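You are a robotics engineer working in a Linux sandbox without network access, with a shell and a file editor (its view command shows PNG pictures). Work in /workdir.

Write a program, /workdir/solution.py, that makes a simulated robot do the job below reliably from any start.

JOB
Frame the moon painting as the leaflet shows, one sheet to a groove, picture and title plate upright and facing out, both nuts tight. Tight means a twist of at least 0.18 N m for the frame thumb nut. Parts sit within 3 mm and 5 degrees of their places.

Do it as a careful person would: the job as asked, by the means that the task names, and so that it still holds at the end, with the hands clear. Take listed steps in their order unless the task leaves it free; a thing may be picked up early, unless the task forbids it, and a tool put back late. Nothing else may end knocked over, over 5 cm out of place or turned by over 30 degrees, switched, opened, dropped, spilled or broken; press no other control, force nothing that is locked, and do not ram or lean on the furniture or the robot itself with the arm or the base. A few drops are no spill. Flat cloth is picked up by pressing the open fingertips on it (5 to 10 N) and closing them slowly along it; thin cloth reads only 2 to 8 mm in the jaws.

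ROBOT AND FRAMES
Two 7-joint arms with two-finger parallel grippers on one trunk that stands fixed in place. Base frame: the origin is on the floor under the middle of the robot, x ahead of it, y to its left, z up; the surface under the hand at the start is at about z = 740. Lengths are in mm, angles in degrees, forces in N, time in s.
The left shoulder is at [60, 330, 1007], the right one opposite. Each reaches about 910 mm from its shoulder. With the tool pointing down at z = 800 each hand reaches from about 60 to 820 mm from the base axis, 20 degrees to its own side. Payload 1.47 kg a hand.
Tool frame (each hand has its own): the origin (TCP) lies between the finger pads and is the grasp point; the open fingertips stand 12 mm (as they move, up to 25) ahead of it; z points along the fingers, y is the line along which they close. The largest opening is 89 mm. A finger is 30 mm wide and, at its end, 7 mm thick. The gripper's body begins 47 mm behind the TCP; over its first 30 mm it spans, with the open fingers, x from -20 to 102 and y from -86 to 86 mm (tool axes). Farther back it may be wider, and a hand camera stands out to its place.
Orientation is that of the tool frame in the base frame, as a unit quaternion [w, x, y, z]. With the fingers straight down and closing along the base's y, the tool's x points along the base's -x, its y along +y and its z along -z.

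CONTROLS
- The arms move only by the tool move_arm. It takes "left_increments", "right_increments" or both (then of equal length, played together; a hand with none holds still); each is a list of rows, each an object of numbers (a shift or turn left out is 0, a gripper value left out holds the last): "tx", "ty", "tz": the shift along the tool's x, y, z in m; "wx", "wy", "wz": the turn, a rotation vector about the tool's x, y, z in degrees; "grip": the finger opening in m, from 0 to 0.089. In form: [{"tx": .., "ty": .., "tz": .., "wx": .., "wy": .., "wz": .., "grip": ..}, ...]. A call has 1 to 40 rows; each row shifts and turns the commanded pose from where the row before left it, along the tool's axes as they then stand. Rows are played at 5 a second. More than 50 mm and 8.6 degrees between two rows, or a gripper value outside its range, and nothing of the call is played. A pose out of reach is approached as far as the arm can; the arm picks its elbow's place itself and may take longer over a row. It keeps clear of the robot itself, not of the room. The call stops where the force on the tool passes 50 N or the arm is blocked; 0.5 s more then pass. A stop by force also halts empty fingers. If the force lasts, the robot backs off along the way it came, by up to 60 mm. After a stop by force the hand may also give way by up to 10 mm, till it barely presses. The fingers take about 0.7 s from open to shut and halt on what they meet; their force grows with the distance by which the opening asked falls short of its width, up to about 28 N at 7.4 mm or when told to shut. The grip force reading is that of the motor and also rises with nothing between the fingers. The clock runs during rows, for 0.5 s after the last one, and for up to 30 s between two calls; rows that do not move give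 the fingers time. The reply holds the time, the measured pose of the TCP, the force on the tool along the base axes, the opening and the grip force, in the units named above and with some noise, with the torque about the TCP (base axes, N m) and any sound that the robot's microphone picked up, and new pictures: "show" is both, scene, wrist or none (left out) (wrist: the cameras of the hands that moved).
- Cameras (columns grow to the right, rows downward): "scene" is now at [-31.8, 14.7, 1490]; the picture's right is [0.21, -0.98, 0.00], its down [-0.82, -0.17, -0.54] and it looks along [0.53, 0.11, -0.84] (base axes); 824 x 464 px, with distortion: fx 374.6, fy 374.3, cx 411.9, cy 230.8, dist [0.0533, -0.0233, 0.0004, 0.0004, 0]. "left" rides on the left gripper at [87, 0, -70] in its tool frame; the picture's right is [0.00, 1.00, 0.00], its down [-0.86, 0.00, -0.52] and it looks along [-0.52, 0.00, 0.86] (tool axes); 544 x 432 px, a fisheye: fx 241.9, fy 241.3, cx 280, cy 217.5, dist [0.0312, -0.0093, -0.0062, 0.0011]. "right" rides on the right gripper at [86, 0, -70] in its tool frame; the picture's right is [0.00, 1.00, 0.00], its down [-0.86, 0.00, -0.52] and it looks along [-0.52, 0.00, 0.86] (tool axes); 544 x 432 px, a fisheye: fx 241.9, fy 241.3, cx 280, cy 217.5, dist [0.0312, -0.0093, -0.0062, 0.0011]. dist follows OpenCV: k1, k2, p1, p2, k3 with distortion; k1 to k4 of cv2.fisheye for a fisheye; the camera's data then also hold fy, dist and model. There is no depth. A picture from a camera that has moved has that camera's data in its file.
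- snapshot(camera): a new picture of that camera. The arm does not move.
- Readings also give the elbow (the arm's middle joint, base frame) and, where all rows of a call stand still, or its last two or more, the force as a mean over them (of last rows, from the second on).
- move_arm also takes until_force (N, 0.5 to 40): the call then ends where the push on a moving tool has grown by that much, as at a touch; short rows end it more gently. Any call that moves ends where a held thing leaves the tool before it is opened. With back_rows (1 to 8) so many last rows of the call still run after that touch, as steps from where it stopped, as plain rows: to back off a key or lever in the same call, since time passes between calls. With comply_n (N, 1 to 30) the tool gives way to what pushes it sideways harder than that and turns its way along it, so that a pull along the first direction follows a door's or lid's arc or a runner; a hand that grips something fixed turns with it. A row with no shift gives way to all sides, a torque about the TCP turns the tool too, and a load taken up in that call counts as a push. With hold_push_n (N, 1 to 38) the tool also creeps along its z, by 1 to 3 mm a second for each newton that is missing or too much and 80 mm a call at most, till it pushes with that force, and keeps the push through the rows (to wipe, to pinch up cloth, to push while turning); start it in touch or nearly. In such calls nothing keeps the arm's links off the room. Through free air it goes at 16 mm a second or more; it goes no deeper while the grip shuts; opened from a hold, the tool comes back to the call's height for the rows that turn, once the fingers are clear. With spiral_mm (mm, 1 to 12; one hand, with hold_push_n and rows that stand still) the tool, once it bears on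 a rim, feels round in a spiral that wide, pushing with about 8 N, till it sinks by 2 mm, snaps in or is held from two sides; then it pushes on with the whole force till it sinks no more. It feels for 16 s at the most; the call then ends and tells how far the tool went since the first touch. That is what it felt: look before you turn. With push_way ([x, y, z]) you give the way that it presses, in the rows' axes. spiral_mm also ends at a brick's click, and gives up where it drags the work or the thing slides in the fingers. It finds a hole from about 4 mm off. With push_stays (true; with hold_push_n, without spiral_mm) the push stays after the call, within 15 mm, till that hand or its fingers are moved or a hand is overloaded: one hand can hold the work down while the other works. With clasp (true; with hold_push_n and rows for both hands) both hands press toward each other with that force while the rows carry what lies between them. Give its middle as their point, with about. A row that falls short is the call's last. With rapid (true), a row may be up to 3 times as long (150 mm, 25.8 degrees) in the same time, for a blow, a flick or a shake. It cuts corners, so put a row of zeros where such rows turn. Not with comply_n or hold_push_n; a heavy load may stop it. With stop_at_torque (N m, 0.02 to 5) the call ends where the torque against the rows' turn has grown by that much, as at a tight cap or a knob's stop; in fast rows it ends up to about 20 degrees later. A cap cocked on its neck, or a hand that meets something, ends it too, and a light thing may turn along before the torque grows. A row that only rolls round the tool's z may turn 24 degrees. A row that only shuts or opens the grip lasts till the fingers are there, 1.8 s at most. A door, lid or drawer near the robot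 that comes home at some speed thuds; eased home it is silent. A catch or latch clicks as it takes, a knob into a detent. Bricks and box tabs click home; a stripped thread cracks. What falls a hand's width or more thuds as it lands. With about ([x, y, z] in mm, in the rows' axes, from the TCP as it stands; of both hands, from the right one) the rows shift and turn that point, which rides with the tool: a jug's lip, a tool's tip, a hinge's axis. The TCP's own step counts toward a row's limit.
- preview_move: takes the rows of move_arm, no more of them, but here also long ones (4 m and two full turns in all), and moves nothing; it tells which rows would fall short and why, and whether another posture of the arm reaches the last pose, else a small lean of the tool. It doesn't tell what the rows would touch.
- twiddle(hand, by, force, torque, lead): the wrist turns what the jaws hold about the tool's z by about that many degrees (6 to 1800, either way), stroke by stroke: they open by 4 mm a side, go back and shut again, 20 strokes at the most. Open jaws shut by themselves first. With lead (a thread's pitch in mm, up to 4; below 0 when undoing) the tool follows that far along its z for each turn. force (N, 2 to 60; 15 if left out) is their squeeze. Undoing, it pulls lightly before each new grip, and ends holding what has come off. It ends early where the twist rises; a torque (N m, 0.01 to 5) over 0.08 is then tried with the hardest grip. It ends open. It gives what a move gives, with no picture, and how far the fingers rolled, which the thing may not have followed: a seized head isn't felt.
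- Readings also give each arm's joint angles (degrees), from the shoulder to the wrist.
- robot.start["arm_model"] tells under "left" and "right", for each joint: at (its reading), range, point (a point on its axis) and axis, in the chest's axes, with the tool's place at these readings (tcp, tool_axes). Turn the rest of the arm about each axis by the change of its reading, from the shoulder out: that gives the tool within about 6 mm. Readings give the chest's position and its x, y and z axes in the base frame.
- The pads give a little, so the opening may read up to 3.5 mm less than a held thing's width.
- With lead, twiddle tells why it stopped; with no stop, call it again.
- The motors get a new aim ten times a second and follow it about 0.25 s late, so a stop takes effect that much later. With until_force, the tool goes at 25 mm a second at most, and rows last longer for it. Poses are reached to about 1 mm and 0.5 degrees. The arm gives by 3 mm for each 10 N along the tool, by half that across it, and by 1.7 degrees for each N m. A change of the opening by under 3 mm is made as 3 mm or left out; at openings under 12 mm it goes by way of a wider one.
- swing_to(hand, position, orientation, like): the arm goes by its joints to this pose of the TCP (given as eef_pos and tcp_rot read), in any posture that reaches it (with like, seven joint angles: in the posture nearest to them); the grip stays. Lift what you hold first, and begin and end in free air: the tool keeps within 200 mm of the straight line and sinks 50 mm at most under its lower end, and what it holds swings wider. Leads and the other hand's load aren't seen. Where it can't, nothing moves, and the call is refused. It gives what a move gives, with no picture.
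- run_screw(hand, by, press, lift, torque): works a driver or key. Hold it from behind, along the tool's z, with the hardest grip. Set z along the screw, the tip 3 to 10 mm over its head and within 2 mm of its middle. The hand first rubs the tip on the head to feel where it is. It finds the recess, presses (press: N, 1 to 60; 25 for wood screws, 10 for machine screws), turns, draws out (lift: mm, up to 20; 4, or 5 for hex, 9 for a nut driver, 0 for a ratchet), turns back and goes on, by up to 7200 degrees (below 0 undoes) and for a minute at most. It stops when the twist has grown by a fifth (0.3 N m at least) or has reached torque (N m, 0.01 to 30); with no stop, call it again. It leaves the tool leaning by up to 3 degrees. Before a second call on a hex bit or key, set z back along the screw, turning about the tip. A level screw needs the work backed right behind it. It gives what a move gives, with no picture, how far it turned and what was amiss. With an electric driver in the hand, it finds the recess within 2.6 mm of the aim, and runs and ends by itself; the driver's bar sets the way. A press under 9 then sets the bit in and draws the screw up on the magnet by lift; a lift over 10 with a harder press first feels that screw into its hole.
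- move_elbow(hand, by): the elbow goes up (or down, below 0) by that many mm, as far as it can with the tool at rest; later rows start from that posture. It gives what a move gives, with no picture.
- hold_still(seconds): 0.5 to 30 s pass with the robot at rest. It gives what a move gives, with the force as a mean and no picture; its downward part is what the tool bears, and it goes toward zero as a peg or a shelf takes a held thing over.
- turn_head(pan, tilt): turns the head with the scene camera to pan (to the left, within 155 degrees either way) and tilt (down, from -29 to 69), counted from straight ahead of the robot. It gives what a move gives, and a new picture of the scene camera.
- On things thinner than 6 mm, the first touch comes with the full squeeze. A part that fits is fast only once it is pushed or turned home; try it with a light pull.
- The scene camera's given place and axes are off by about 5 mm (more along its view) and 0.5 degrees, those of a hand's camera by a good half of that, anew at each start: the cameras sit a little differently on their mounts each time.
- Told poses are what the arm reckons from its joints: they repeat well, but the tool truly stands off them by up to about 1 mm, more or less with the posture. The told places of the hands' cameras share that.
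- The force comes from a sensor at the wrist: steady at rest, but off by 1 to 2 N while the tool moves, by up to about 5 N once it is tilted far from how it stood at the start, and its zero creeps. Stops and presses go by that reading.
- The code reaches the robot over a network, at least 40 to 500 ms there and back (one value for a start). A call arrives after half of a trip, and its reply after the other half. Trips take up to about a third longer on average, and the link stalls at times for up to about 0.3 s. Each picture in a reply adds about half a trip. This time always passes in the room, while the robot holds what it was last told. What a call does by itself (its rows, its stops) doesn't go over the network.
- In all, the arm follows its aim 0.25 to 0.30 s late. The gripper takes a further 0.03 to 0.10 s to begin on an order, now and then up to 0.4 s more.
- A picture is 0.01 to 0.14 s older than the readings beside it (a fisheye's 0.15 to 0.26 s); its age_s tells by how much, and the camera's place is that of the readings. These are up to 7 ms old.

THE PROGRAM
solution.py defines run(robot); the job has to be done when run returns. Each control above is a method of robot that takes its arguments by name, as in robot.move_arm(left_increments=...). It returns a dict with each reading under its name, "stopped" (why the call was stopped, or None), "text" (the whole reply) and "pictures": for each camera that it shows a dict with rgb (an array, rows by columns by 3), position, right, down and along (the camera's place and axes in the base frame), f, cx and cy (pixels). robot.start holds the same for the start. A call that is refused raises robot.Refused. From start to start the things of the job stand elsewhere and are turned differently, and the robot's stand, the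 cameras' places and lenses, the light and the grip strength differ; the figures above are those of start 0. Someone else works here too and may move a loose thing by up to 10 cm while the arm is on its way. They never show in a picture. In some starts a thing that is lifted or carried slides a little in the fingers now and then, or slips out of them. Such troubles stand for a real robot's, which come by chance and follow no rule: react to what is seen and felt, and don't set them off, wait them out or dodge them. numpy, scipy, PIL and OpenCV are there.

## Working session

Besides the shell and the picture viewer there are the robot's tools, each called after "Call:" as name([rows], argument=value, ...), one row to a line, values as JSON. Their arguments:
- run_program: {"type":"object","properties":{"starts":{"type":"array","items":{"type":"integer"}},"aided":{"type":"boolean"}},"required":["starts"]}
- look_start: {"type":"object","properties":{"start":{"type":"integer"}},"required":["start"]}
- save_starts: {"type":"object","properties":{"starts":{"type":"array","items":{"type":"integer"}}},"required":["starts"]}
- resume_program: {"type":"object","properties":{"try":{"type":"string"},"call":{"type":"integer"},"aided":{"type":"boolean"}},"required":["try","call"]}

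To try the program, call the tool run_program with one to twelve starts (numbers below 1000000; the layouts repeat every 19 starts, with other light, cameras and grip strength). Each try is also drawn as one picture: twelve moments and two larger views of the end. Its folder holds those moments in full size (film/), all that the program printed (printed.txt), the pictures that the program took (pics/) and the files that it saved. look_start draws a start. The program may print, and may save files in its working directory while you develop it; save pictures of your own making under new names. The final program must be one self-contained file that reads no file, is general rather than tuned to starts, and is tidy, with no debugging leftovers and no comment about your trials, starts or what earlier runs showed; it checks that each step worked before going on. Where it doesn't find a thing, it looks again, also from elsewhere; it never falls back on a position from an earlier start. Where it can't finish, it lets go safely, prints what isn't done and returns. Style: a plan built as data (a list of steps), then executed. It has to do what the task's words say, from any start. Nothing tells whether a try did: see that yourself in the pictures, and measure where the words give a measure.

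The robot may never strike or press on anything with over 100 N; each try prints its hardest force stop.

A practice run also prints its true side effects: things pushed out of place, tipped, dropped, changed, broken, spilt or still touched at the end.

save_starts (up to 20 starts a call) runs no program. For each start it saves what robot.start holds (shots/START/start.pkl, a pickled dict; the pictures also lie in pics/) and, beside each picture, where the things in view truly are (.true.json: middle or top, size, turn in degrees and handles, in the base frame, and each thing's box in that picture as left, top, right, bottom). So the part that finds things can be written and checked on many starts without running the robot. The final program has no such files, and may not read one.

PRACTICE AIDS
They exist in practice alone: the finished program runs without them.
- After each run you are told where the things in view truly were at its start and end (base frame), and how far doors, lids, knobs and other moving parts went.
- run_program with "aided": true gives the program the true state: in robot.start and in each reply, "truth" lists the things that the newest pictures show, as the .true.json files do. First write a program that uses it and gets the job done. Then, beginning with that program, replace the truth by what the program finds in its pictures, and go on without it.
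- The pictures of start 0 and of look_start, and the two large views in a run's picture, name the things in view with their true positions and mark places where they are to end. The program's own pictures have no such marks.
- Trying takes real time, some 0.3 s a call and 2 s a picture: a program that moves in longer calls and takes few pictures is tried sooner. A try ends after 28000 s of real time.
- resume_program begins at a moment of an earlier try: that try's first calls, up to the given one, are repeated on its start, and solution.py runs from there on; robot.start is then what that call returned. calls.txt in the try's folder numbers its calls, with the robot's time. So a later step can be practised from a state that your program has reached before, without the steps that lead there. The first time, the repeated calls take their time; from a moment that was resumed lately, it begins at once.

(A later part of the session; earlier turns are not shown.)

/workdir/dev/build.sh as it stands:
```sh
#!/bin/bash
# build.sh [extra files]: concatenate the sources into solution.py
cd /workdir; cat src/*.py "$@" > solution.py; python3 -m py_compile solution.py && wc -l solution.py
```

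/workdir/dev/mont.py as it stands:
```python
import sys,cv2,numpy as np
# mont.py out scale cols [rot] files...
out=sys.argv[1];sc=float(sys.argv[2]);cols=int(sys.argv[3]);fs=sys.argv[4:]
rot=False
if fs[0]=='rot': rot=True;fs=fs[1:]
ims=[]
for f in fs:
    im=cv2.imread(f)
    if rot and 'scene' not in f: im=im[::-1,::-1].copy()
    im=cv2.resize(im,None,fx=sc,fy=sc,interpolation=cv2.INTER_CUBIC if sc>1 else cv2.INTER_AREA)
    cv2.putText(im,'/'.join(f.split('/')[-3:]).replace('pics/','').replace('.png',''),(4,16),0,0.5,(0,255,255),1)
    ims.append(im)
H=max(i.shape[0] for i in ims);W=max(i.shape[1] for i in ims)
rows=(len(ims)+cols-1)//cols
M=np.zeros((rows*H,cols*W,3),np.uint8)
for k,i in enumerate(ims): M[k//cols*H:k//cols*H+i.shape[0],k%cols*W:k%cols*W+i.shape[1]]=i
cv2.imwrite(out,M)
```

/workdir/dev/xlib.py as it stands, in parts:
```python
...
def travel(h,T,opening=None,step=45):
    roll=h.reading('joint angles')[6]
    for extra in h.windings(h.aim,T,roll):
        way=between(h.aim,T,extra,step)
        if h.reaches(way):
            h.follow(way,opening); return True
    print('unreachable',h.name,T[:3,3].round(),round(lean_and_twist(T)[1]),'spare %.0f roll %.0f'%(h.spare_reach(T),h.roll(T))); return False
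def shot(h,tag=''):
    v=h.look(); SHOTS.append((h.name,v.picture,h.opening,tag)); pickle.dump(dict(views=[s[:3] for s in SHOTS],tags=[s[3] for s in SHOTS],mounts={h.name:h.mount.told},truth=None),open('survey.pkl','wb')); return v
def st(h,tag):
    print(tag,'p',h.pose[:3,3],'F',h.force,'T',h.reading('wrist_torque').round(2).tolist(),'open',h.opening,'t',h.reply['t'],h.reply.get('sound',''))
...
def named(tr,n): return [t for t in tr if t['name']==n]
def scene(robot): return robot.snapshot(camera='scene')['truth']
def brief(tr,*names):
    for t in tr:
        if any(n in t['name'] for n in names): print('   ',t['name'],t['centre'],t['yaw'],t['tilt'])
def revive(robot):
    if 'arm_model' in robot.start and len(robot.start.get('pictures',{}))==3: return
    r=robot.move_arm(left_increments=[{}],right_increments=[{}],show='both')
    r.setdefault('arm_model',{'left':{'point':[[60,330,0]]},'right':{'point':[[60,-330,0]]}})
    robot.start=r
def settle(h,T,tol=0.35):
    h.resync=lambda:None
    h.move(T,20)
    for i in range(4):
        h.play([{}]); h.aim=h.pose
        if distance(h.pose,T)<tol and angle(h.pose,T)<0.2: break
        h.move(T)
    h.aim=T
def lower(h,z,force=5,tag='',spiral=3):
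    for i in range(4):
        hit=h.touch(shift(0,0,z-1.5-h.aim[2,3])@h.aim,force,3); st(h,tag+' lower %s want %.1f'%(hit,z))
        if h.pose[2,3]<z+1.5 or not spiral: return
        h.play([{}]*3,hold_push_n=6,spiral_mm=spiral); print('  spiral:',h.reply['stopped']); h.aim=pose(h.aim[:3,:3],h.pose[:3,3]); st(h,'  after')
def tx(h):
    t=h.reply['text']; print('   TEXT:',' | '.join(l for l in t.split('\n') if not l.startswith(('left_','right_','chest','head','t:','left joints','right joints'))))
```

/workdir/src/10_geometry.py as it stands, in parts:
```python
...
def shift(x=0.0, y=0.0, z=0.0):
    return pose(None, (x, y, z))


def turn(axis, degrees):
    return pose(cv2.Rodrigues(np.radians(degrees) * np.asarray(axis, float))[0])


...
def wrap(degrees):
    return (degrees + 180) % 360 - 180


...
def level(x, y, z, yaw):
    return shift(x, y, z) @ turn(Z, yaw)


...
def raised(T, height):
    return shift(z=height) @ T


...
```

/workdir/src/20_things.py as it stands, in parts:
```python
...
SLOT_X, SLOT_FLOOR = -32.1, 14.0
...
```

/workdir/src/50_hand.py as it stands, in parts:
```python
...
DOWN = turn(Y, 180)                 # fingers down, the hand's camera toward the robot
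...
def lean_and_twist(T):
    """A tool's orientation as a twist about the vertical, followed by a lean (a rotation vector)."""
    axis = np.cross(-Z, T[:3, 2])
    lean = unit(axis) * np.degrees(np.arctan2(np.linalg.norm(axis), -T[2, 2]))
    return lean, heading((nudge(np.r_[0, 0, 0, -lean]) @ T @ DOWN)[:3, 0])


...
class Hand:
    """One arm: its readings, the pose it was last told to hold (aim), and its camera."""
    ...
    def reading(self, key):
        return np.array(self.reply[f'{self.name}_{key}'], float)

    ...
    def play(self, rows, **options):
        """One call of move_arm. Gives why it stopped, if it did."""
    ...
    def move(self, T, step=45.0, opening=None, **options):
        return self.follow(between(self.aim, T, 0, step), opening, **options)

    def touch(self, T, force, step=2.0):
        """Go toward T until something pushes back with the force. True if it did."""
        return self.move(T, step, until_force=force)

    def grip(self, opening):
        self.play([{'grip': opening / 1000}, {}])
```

Call:
resume_program(try="015_start3", call=367, aided=true)

```text
start 3: the program ran to its end; ended at 627 s after 10 calls; force stops 0; side effects: none; picture: runs/016_start3/film.png
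truly, at the start (base frame, mm): frame foot middle [471.0, 204.0, 829.0], turned -90.0 degrees; grooved frame side middle [579.0, 298.0, 808.0], turned -168.0 degrees; grooved frame side middle [441.0, 25.0, 808.0], turned 64.0 degrees; backing board middle [501.0, 494.0, 808.0], turned -90.0 degrees; moon painting middle [396.0, -85.0, 808.0], turned -90.0 degrees; window mount middle [401.0, 495.0, 808.0], turned -90.0 degrees; acrylic pane middle [501.0, -86.0, 808.0], turned -90.0 degrees; frame top rail middle [356.0, 205.0, 759.0], turned -90.0 degrees; title plate middle [325.0, 15.0, 767.0], turned -90.0 degrees; frame thumb nut middle [384.0, 350.0, 759.0], turned -100.0 degrees; frame thumb nut middle [290.0, 97.0, 759.0], turned -7.0 degrees; picture frame board middle [441.0, 204.0, 757.0], turned -90.0 degrees; picture frame leaflet middle [762.0, 257.0, 873.0], turned -88.0 degrees
truly, at the end (base frame, mm): frame foot middle [472.0, 206.0, 829.0], turned -90.0 degrees; grooved frame side middle [480.0, 287.0, 824.0], turned -89.0 degrees; grooved frame side middle [481.0, 124.0, 824.0], turned 90.0 degrees; moon painting middle [484.0, 206.0, 826.0], turned -90.0 degrees; window mount middle [477.0, 207.0, 826.0], turned -90.0 degrees; acrylic pane middle [470.0, 205.0, 826.0], turned -90.0 degrees; frame top rail middle [481.0, 206.0, 887.0], turned -90.0 degrees; title plate middle [325.0, 15.0, 767.0], turned -90.0 degrees; frame thumb nut middle [480.0, 289.0, 901.0], turned -117.0 degrees; frame thumb nut middle [290.0, 97.0, 759.0], turned -7.0 degrees; picture frame board middle [441.0, 205.0, 757.0], turned -90.0 degrees; picture frame leaflet middle [762.0, 257.0, 873.0], turned -88.0 degrees
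foot_top_z': [740.0, 1005.0]}], 'pictures': {}}
tw p [479.2 289.4 923.9] F [-0.3 -0.6  0.8] T [0.08, -0.05, 0.0] open 38.9 t 611.6 
    frame foot [472.0, 206.0, 829.0] -90.0 0
    frame thumb nut [480.0, 289.0, 901.0] -115.0 0
    frame thumb nut [290.0, 97.0, 759.0] -7.0 0
   TEXT: fingers rolled: 1.0 | strokes: 2 | stopped: the twist at the wrist rose to the torque asked for
{'stopped': 'the twist at the wrist rose to the torque asked for', 't': 624.9, 'fingers rolled': 1.0, 'strokes': 2, 'truth': [{'name': 'frame foot', 'centre': [472.0, 206.0, 829.0], 'size': [220.0, 90.0, 154.0], 'yaw': -90.0, 'tilt': 0, 'foot_top_z': [752.0, 905.0]}, {'name': 'grooved frame side', 'centre': [480.0, 287.0, 824.0], 'size': [25.0, 36.0, 112.0], 'yaw': -89.0, 'tilt': 0, 'foot_top_z': [768.0, 880.0]}, {'name': 'grooved frame side', 'centre': [481.0, 124.0, 824.0], 'size': [25.0, 36.0, 112.0], 'yaw': 90.0, 'tilt': 0, 'foot_top_z': [768.0, 880.0]}, {'name': 'moon painting', 'centre': [484.0, 206.0, 826.0], 'size': [148.0, 2.0, 105.0], 'yaw': -90.0, 'tilt': 0, 'foot_top_z': [774.0, 879.0]}, {'name': 'window mount', 'centre': [477.0, 207.0, 826.0], 'size': [148.0, 2.0, 105.0], 'yaw': -90.0, 'tilt': 0, 'foot_top_z': [774.0, 879.0]}, {'name': 'acrylic pane', 'centre': [470.0, 205.0, 826.0], 'size': [148.0, 2.0, 105.0], 'yaw': -90.0, 'tilt': 0, 'foot_top_z': [774.0, 879.0]}, {'name': 'frame top rail', 'centre': [481.0, 206.0, 887.0], 'size': [196.0, 40.0, 14.0], 'yaw': -90.0, 'tilt': 0, 'foot_top_z': [880.0, 894.0]}, {'name': 'title plate', 'centre': [325.0, 15.0, 767.0], 'size': [60.0, 2.0, 22.0], 'yaw': -90.0, 'tilt': 0, 'foot_top_z': [756.0, 778.0]}, {'name': 'frame thumb nut', 'centre': [480.0, 289.0, 901.0], 'size': [26.0, 26.0, 14.0], 'yaw': -117.0, 'tilt': 0, 'foot_top_z': [894.0, 908.0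]}, {'name': 'frame thumb nut', 'centre': [290.0, 97.0, 759.0], 'size': [26.0, 26.0, 14.0], 'yaw': -7.0, 'tilt': 0, 'foot_top_z': [752.0, 766.0]}, {'name': 'picture frame board', 'centre': [441.0, 205.0, 757.0], 'size': [800.0, 320.0, 34.0], 'yaw': -90.0, 'tilt': 0, 'foot_top_z': [740.0, 774.0]}, {'name': 'picture frame leaflet', 'centre': [762.0, 257.0, 873.0], 'size': [420.0, 193.0, 265.0], 'yaw': -88.0, 'tilt': 0, 'foot_top_z': [740.0, 1005.0]}], 'pictures': {}}
tw p [479.2 289.  923.9] F [ 0.  -0.6  0.5] T [0.05, -0.01, 0.0] open 38.9 t 624.9 
    frame foot [472.0, 206.0, 829.0] -90.0 0
    frame thumb nut [480.0, 289.0, 901.0] -117.0 0
    frame thumb nut [290.0, 97.0, 759.0] -7.0 0
```

```bash
cd /workdir && tail -1 runs/016_start3/calls.txt; cat > dev/x_phys3.py <<'EOF'
def run(robot):
    revive(robot)
    L,R=Hand(robot,'left'),Hand(robot,'right'); L.resync=lambda:None
    L.grip(0); st(L,'g')
    out=[]
    for i in range(24):
        L.play([{'wz':1.5},{},{}]); tr=scene(robot) if i%2 else None
        out.append('%.1f:%.2f'%(lean_and_twist(L.pose)[1],L.reading('wrist_torque')[2])+(' nut%d foot%d'%(named(tr,'frame thumb nut')[0]['yaw'],named(tr,'frame foot')[0]['yaw']) if tr else '')+str(L.reply.get('sound','')))
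    print(' | '.join(out))
    L.grip(40); st(L,'open'); brief(scene(robot),'nut','foot')
EOF
dev/build.sh dev/xlib.py dev/x_phys3.py
```

```text
377 627.3 s move_arm
586 solution.py
```

Call:
resume_program(try="016_start3", call=377, aided=true)

```text
start 3: the program ran to its end; ended at 667 s after 40 calls; force stops 0; side effects: none; picture: runs/017_start3/film.png
truly, at the start (base frame, mm): frame foot middle [471.0, 204.0, 829.0], turned -90.0 degrees; grooved frame side middle [579.0, 298.0, 808.0], turned -168.0 degrees; grooved frame side middle [441.0, 25.0, 808.0], turned 64.0 degrees; backing board middle [501.0, 494.0, 808.0], turned -90.0 degrees; moon painting middle [396.0, -85.0, 808.0], turned -90.0 degrees; window mount middle [401.0, 495.0, 808.0], turned -90.0 degrees; acrylic pane middle [501.0, -86.0, 808.0], turned -90.0 degrees; frame top rail middle [356.0, 205.0, 759.0], turned -90.0 degrees; title plate middle [325.0, 15.0, 767.0], turned -90.0 degrees; frame thumb nut middle [384.0, 350.0, 759.0], turned -100.0 degrees; frame thumb nut middle [290.0, 97.0, 759.0], turned -7.0 degrees; picture frame board middle [441.0, 204.0, 757.0], turned -90.0 degrees; picture frame leaflet middle [762.0, 257.0, 873.0], turned -88.0 degrees
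truly, at the end (base frame, mm): frame foot middle [472.0, 206.0, 829.0], turned -90.0 degrees; grooved frame side middle [480.0, 287.0, 824.0], turned -89.0 degrees; grooved frame side middle [480.0, 124.0, 824.0], turned 90.0 degrees; moon painting middle [484.0, 206.0, 826.0], turned -90.0 degrees; window mount middle [477.0, 207.0, 826.0], turned -90.0 degrees; acrylic pane middle [470.0, 205.0, 826.0], turned -90.0 degrees; frame top rail middle [480.0, 206.0, 887.0], turned -90.0 degrees; title plate middle [325.0, 15.0, 767.0], turned -90.0 degrees; frame thumb nut middle [480.0, 289.0, 901.0], turned -122.0 degrees; frame thumb nut middle [289.0, 97.0, 759.0], turned -7.0 degrees; picture frame board middle [441.0, 205.0, 757.0], turned -90.0 degrees; picture frame leaflet middle [762.0, 257.0, 873.0], turned -88.0 degrees
g p [479.2 289.  923.9] F [-0.2 -0.5  0.5] T [-0.02, -0.01, 0.05] open 25.5 t 630.0 
70.6:0.18 | 68.9:0.21 nut-118 foot-90 | 67.6:0.18 | 66.1:0.17 nut-118 foot-90 | 64.3:0.17 | 62.9:0.17 nut-119 foot-90 | 61.3:0.22 | 60.0:0.14 nut-120 foot-90 | 58.3:0.12 | 57.0:0.13 nut-120 foot-90 | 55.4:0.11 | 53.7:0.11 nut-120 foot-90 | 52.5:0.08 | 50.9:0.07 nut-120 foot-90 | 49.2:0.10 | 47.8:0.12 nut-120 foot-90 | 46.5:0.12 | 44.9:0.20 nut-121 foot-90 | 43.6:0.13 | 41.8:0.20 nut-121 foot-90 | 40.5:0.18 | 39.0:0.17 nut-122 foot-90 | 37.6:0.19 | 35.9:0.10 nut-122 foot-90
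open p [479.5 289.4 923.9] F [-0.2 -0.3  0.9] T [0.03, -0.04, 0.0] open 39.7 t 667.0 
    frame foot [472.0, 206.0, 829.0] -90.0 0
    frame thumb nut [480.0, 289.0, 901.0] -122.0 0
    frame thumb nut [289.0, 97.0, 759.0] -7.0 0
```

```bash
cd /workdir && cat > dev/x_phys3.py <<'EOF'
def run(robot):
    revive(robot)
    L,R=Hand(robot,'left'),Hand(robot,'right'); L.resync=lambda:None
    def tz(n=3):
        v=[]
        for i in range(n): L.reply=robot.hold_still(seconds=0.5); v.append(L.reading('wrist_torque')[2])
        return '%.3f(%.3f)'%(np.mean(v),np.std(v))
    print('zero',tz(6))
    L.grip(0); st(L,'g'); print(L.reading('grip_force'),tz(6))
    out=[]
    for i in range(16):
        L.play([{'wz':3}]); first=L.reading('wrist_torque')[2]; t=tz(); tr=scene(robot)
        out.append('%.1f: %.2f %s o%.1f nut%d'%(lean_and_twist(L.pose)[1],first,t,L.opening,named(tr,'frame thumb nut')[0]['yaw']))
    print('\n'.join(out))
    L.grip(40); st(L,'open'); print(tz(6)); shot(L)
EOF
dev/build.sh dev/xlib.py dev/x_phys3.py; python3 - <<'EOF'
import cv2,glob,numpy as np
f=sorted(glob.glob('/workdir/runs/015_start3/pics/*left.png'))
ims=[cv2.resize(cv2.imread(x)[190:350,180:380],None,fx=3,fy=3,interpolation=cv2.INTER_CUBIC) for x in f[-7:-1]]
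cv2.imwrite('/workdir/pics/m.png',np.vstack([np.hstack(ims[:3]),np.hstack(ims[3:])]))
EOF
```

```text
591 solution.py
```

Call:
resume_program(try="015_start3", call=367, aided=true)

```text
start 3: the program ran to its end; ended at 702 s after 103 calls; force stops 0; side effects: none; picture: runs/018_start3/film.png
truly, at the start (base frame, mm): frame foot middle [471.0, 204.0, 829.0], turned -90.0 degrees; grooved frame side middle [579.0, 298.0, 808.0], turned -168.0 degrees; grooved frame side middle [441.0, 25.0, 808.0], turned 64.0 degrees; backing board middle [501.0, 494.0, 808.0], turned -90.0 degrees; moon painting middle [396.0, -85.0, 808.0], turned -90.0 degrees; window mount middle [401.0, 495.0, 808.0], turned -90.0 degrees; acrylic pane middle [501.0, -86.0, 808.0], turned -90.0 degrees; frame top rail middle [356.0, 205.0, 759.0], turned -90.0 degrees; title plate middle [325.0, 15.0, 767.0], turned -90.0 degrees; frame thumb nut middle [384.0, 350.0, 759.0], turned -100.0 degrees; frame thumb nut middle [290.0, 97.0, 759.0], turned -7.0 degrees; picture frame board middle [441.0, 204.0, 757.0], turned -90.0 degrees; picture frame leaflet middle [762.0, 257.0, 873.0], turned -88.0 degrees
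truly, at the end (base frame, mm): frame foot middle [472.0, 206.0, 829.0], turned -90.0 degrees; grooved frame side middle [480.0, 287.0, 824.0], turned -89.0 degrees; grooved frame side middle [480.0, 124.0, 824.0], turned 89.0 degrees; moon painting middle [484.0, 206.0, 826.0], turned -90.0 degrees; window mount middle [477.0, 206.0, 826.0], turned -90.0 degrees; acrylic pane middle [470.0, 205.0, 826.0], turned -90.0 degrees; frame top rail middle [480.0, 206.0, 887.0], turned -90.0 degrees; title plate middle [325.0, 15.0, 767.0], turned -90.0 degrees; frame thumb nut middle [480.0, 289.0, 901.0], turned -119.0 degrees; frame thumb nut middle [289.0, 97.0, 759.0], turned -7.0 degrees; picture frame board middle [441.0, 204.0, 757.0], turned -90.0 degrees; picture frame leaflet middle [762.0, 257.0, 873.0], turned -88.0 degrees
zero 0.003(0.005)
g p [479.2 289.5 923.9] F [ 0.1 -0.4  0.8] T [0.05, 0.0, 0.02] open 25.5 t 608.0 
27.9 0.020(0.000)
86.8: 0.17 0.063(0.005) o25.5 nut-105
83.8: 0.18 0.080(0.014) o25.5 nut-108
80.8: 0.21 0.090(0.008) o25.5 nut-111
77.7: 0.17 0.073(0.005) o25.5 nut-112
74.9: 0.24 0.107(0.025) o25.5 nut-114
71.8: 0.19 0.103(0.021) o26.1 nut-116
69.0: 0.22 0.090(0.024) o26.1 nut-116
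65.8: 0.18 0.080(0.016) o26.1 nut-117
62.7: 0.17 0.057(0.017) o26.1 nut-117
59.7: 0.15 0.060(0.024) o26.1 nut-117
56.6: 0.13 0.070(0.014) o26.1 nut-117
53.7: 0.11 0.077(0.019) o25.5 nut-117
50.9: 0.14 0.087(0.012) o25.5 nut-118
47.8: 0.15 0.073(0.033) o25.5 nut-118
44.8: 0.21 0.100(0.022) o26.1 nut-118
41.8: 0.19 0.033(0.048) o26.1 nut-119
open p [480.  289.8 923.9] F [ 0.2 -0.8  1.1] T [0.09, 0.03, -0.01] open 39.7 t 693.4 
-0.002(0.004)
```

View /workdir/pics/m.png

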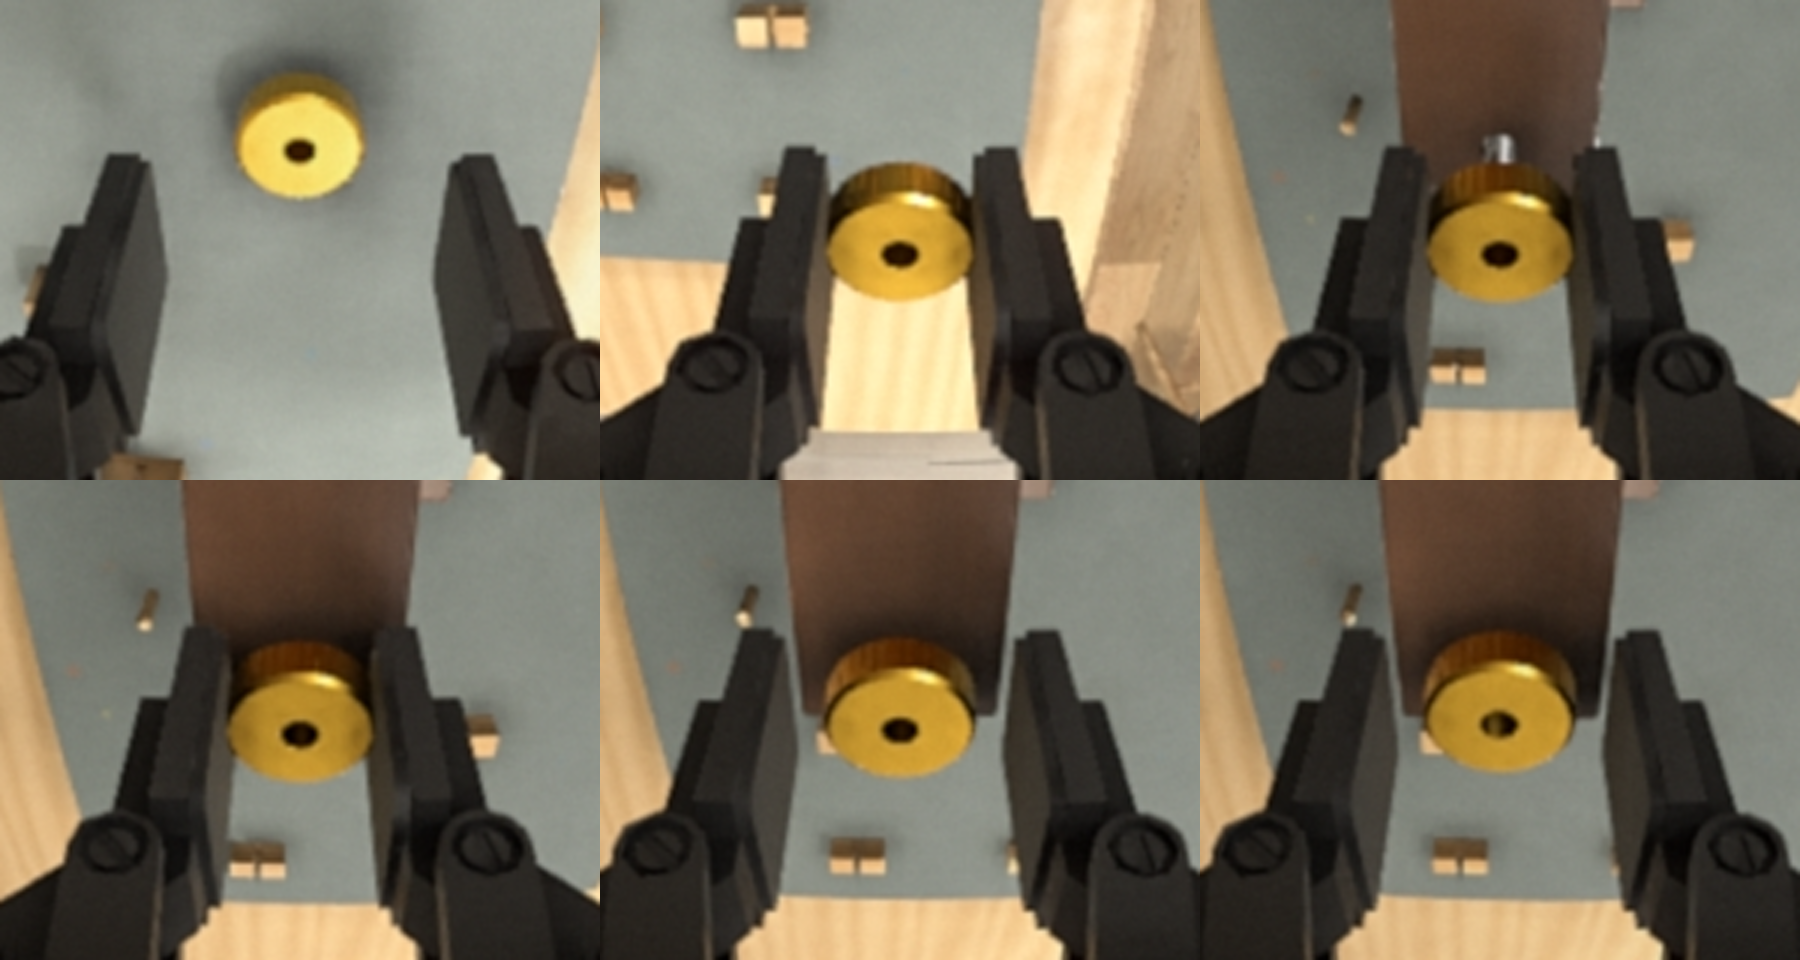

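```bash
cd /workdir && cat > dev/x_phys3.py <<'EOF'
def run(robot):
    revive(robot)
    L,R=Hand(robot,'left'),Hand(robot,'right'); L.resync=lambda:None
    def ny(): 
        tr=scene(robot); return 'nut %d foot %s %d'%(named(tr,'frame thumb nut')[0]['yaw'],named(tr,'frame foot')[0]['centre'][:2],named(tr,'frame foot')[0]['yaw'])
    L.grip(0); L.play([{'wz':-5}]*14); print('undone',lean_and_twist(L.pose)[1],ny(),L.reading('wrist_torque'))
    for tq in (0.05,0.08,0.12,0.16,0.2,0.25,0.3,0.35,0.4,0.5):
        L.grip(34); L.grip(0); a=lean_and_twist(L.pose)[1]
        L.reply=robot.move_arm(left_increments=[{'wz':1.0}]*40,stop_at_torque=tq)
        print(tq,'rolled %.1f'%wrap(a-lean_and_twist(L.pose)[1]),'Tz',L.reading('wrist_torque')[2],ny(),(L.reply['stopped'] or '')[:90],L.reply.get('sound',''))
        if lean_and_twist(L.pose)[1]<20 and lean_and_twist(L.pose)[1]>-100:
            L.grip(34); L.play([{'wz':-20}]*5)
    L.grip(40)
EOF
dev/build.sh dev/xlib.py dev/x_phys3.py
```

```text
589 solution.py
```

Call:
resume_program(try="015_start3", call=367, aided=true)

```text
start 3: the program ran to its end; ended at 707 s after 47 calls; force stops 0; side effects: none; picture: runs/019_start3/film.png
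truly, at the start (base frame, mm): frame foot middle [471.0, 204.0, 829.0], turned -90.0 degrees; grooved frame side middle [579.0, 298.0, 808.0], turned -168.0 degrees; grooved frame side middle [441.0, 25.0, 808.0], turned 64.0 degrees; backing board middle [501.0, 494.0, 808.0], turned -90.0 degrees; moon painting middle [396.0, -85.0, 808.0], turned -90.0 degrees; window mount middle [401.0, 495.0, 808.0], turned -90.0 degrees; acrylic pane middle [501.0, -86.0, 808.0], turned -90.0 degrees; frame top rail middle [356.0, 205.0, 759.0], turned -90.0 degrees; title plate middle [325.0, 15.0, 767.0], turned -90.0 degrees; frame thumb nut middle [384.0, 350.0, 759.0], turned -100.0 degrees; frame thumb nut middle [290.0, 97.0, 759.0], turned -7.0 degrees; picture frame board middle [441.0, 204.0, 757.0], turned -90.0 degrees; picture frame leaflet middle [762.0, 257.0, 873.0], turned -88.0 degrees
truly, at the end (base frame, mm): frame foot middle [472.0, 206.0, 829.0], turned -90.0 degrees; grooved frame side middle [480.0, 288.0, 824.0], turned -89.0 degrees; grooved frame side middle [480.0, 124.0, 824.0], turned 89.0 degrees; moon painting middle [483.0, 206.0, 826.0], turned -90.0 degrees; window mount middle [477.0, 207.0, 826.0], turned -90.0 degrees; acrylic pane middle [470.0, 206.0, 826.0], turned -90.0 degrees; frame top rail middle [480.0, 206.0, 887.0], turned -90.0 degrees; title plate middle [325.0, 15.0, 767.0], turned -90.0 degrees; frame thumb nut middle [480.0, 290.0, 901.0], turned -124.0 degrees; frame thumb nut middle [289.0, 97.0, 759.0], turned -7.0 degrees; picture frame board middle [441.0, 205.0, 757.0], turned -90.0 degrees; picture frame leaflet middle [762.0, 257.0, 873.0], turned -88.0 degrees
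undone 159.83127830957858 nut -32 foot [472.0, 206.0] -90 [0.1 0.  0. ]
0.05 rolled 40.2 Tz 0.04 nut -73 foot [472.0, 206.0] -90  
0.08 rolled 21.1 Tz -0.04 nut -94 foot [472.0, 206.0] -90 stopped in row 23 (left hand): the torque grew by the amount asked; the commanded pose is  
0.12 rolled 6.8 Tz -0.08 nut -101 foot [472.0, 206.0] -90 stopped in row 8 (left hand): the torque grew by the amount asked; the commanded pose is n 
0.16 rolled 4.8 Tz -0.07 nut -105 foot [472.0, 206.0] -90 stopped in row 7 (left hand): the torque grew by the amount asked; the commanded pose is n 
0.2 rolled 4.3 Tz -0.04 nut -109 foot [472.0, 206.0] -90 stopped in row 6 (left hand): the torque grew by the amount asked; the commanded pose is n 
0.25 rolled 4.7 Tz -0.09 nut -112 foot [472.0, 206.0] -90 stopped in row 7 (left hand): the torque grew by the amount asked; the commanded pose is n 
0.3 rolled 6.7 Tz -0.04 nut -115 foot [472.0, 206.0] -90 stopped in row 8 (left hand): the torque grew by the amount asked; the commanded pose is n 
0.35 rolled 39.4 Tz 0.14 nut -119 foot [472.0, 206.0] -90  
0.4 rolled 39.5 Tz 0.19 nut -122 foot [472.0, 206.0] -90  
0.5 rolled 39.9 Tz 0.15 nut -124 foot [472.0, 206.0] -90
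```

```bash
cd /workdir && tail -1 runs/019_start3/calls.txt; cat > dev/x_phys3.py <<'EOF'
def run(robot):
    revive(robot)
    L,R=Hand(robot,'left'),Hand(robot,'right'); L.resync=lambda:None
    L.move(raised(L.aim,80))
    F=level(472,205.6,752,0)
    S=level(325,15,767,0); G=F@shift(SLOT_X+0.3,0,14+11)
    H=shift(-3,0,11+13)@turn(Y,-30)@DOWN
    travel(L,raised(S@H,200),80); st(L,'above'); print(L.reading('joint angles'))
    settle(L,raised(S@H,40)); shot(L,'pre plate'); print(L.reading('joint angles'))
    L.touch(S@H,4,4); L.grip(0); st(L,'plate gripped'); tx(L); brief(scene(robot),'plate')
    L.move(raised(S@H,20),5);L.move(raised(S@H,60),20); shot(L,'held'); brief(scene(robot),'plate')
    travel(L,raised(G@H,40)); settle(L,raised(G@H,12)); shot(L,'over slot'); brief(scene(robot),'plate'); print(L.reading('joint angles'))
    lower(L,(G@H)[2,3]-1,3,spiral=0); tx(L); shot(L,'lowered'); brief(scene(robot),'plate')
    L.grip(75); L.move(L.aim@shift(z=-50)); shot(L,'seated')
    brief(scene(robot),'plate','foot')
EOF
dev/build.sh dev/xlib.py dev/x_phys3.py
```

```text
414 707.3 s move_arm
591 solution.py
```

Call:
resume_program(try="019_start3", call=414, aided=true)

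```text
start 3: the program ran to its end; ended at 750 s after 41 calls; force stops 0; side effects: none; picture: runs/020_start3/film.png
truly, at the start (base frame, mm): frame foot middle [471.0, 204.0, 829.0], turned -90.0 degrees; grooved frame side middle [579.0, 298.0, 808.0], turned -168.0 degrees; grooved frame side middle [441.0, 25.0, 808.0], turned 64.0 degrees; backing board middle [501.0, 494.0, 808.0], turned -90.0 degrees; moon painting middle [396.0, -85.0, 808.0], turned -90.0 degrees; window mount middle [401.0, 495.0, 808.0], turned -90.0 degrees; acrylic pane middle [501.0, -86.0, 808.0], turned -90.0 degrees; frame top rail middle [356.0, 205.0, 759.0], turned -90.0 degrees; title plate middle [325.0, 15.0, 767.0], turned -90.0 degrees; frame thumb nut middle [384.0, 350.0, 759.0], turned -100.0 degrees; frame thumb nut middle [290.0, 97.0, 759.0], turned -7.0 degrees; picture frame board middle [441.0, 204.0, 757.0], turned -90.0 degrees; picture frame leaflet middle [762.0, 257.0, 873.0], turned -88.0 degrees
truly, at the end (base frame, mm): frame foot middle [472.0, 206.0, 829.0], turned -90.0 degrees; grooved frame side middle [480.0, 288.0, 824.0], turned -89.0 degrees; grooved frame side middle [480.0, 124.0, 824.0], turned 89.0 degrees; moon painting middle [483.0, 206.0, 826.0], turned -90.0 degrees; window mount middle [477.0, 207.0, 826.0], turned -90.0 degrees; acrylic pane middle [470.0, 206.0, 826.0], turned -90.0 degrees; frame top rail middle [480.0, 206.0, 887.0], turned -90.0 degrees; title plate middle [440.0, 206.0, 779.0], turned -90.0 degrees; frame thumb nut middle [480.0, 290.0, 901.0], turned -124.0 degrees; frame thumb nut middle [289.0, 97.0, 759.0], turned -7.0 degrees; picture frame board middle [441.0, 205.0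, 757.0], turned -90.0 degrees; picture frame leaflet middle [762.0, 257.0, 873.0], turned -88.0 degrees
above p [322.   15.6 991.8] F [-0.3 -0.5  1. ] T [0.03, 0.02, 0.04] open 80.0 t 712.9 
[ 58.9 -23.1   2.6 142.1 -33.4  50.6 -99.4]
[ 50.8  -2.6   5.7 149.6 -60.   28.5 -70.6]
plate gripped p [322.   15.  791.3] F [-0.4 -0.2  1. ] T [0.02, 0.02, 0.01] open 60.0 t 724.2 
   TEXT: 
    title plate [325.0, 15.0, 767.0] -91.0 0
    title plate [325.0, 15.0, 827.0] -91.0 0
    title plate [440.0, 205.0, 789.0] -91.0 0
[ 29.7  -1.3 -18.9 152.5 -99.    5.7 -71.7]
 lower True want 800.0 p [437.2 205.7 807.8] F [-0.3 -0.1  0.5] T [-0.01, 0.02, 0.01] open 60.0 t 744.2 
   TEXT: stopped in row 4 (left hand): the force on the tool changed by as much as was asked; the commanded pose now lies on the row's line, as far along as the tool got
    title plate [440.0, 206.0, 783.0] -91.0 0
    frame foot [472.0, 206.0, 829.0] -90.0 0
    title plate [440.0, 206.0, 779.0] -90.0 0
```

```bash
cd /workdir && python3 - <<'EOF'
import glob,subprocess
f=sorted(glob.glob('runs/020_start3/pics/*left.png'))[1:]
subprocess.run(['python3','dev/mont.py','pics/m.png','1.2','3','rot']+f[-5:]+[sorted(glob.glob('runs/020_start3/pics/*scene.png'))[-2]])
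EOF
```

```text
(no output)
```

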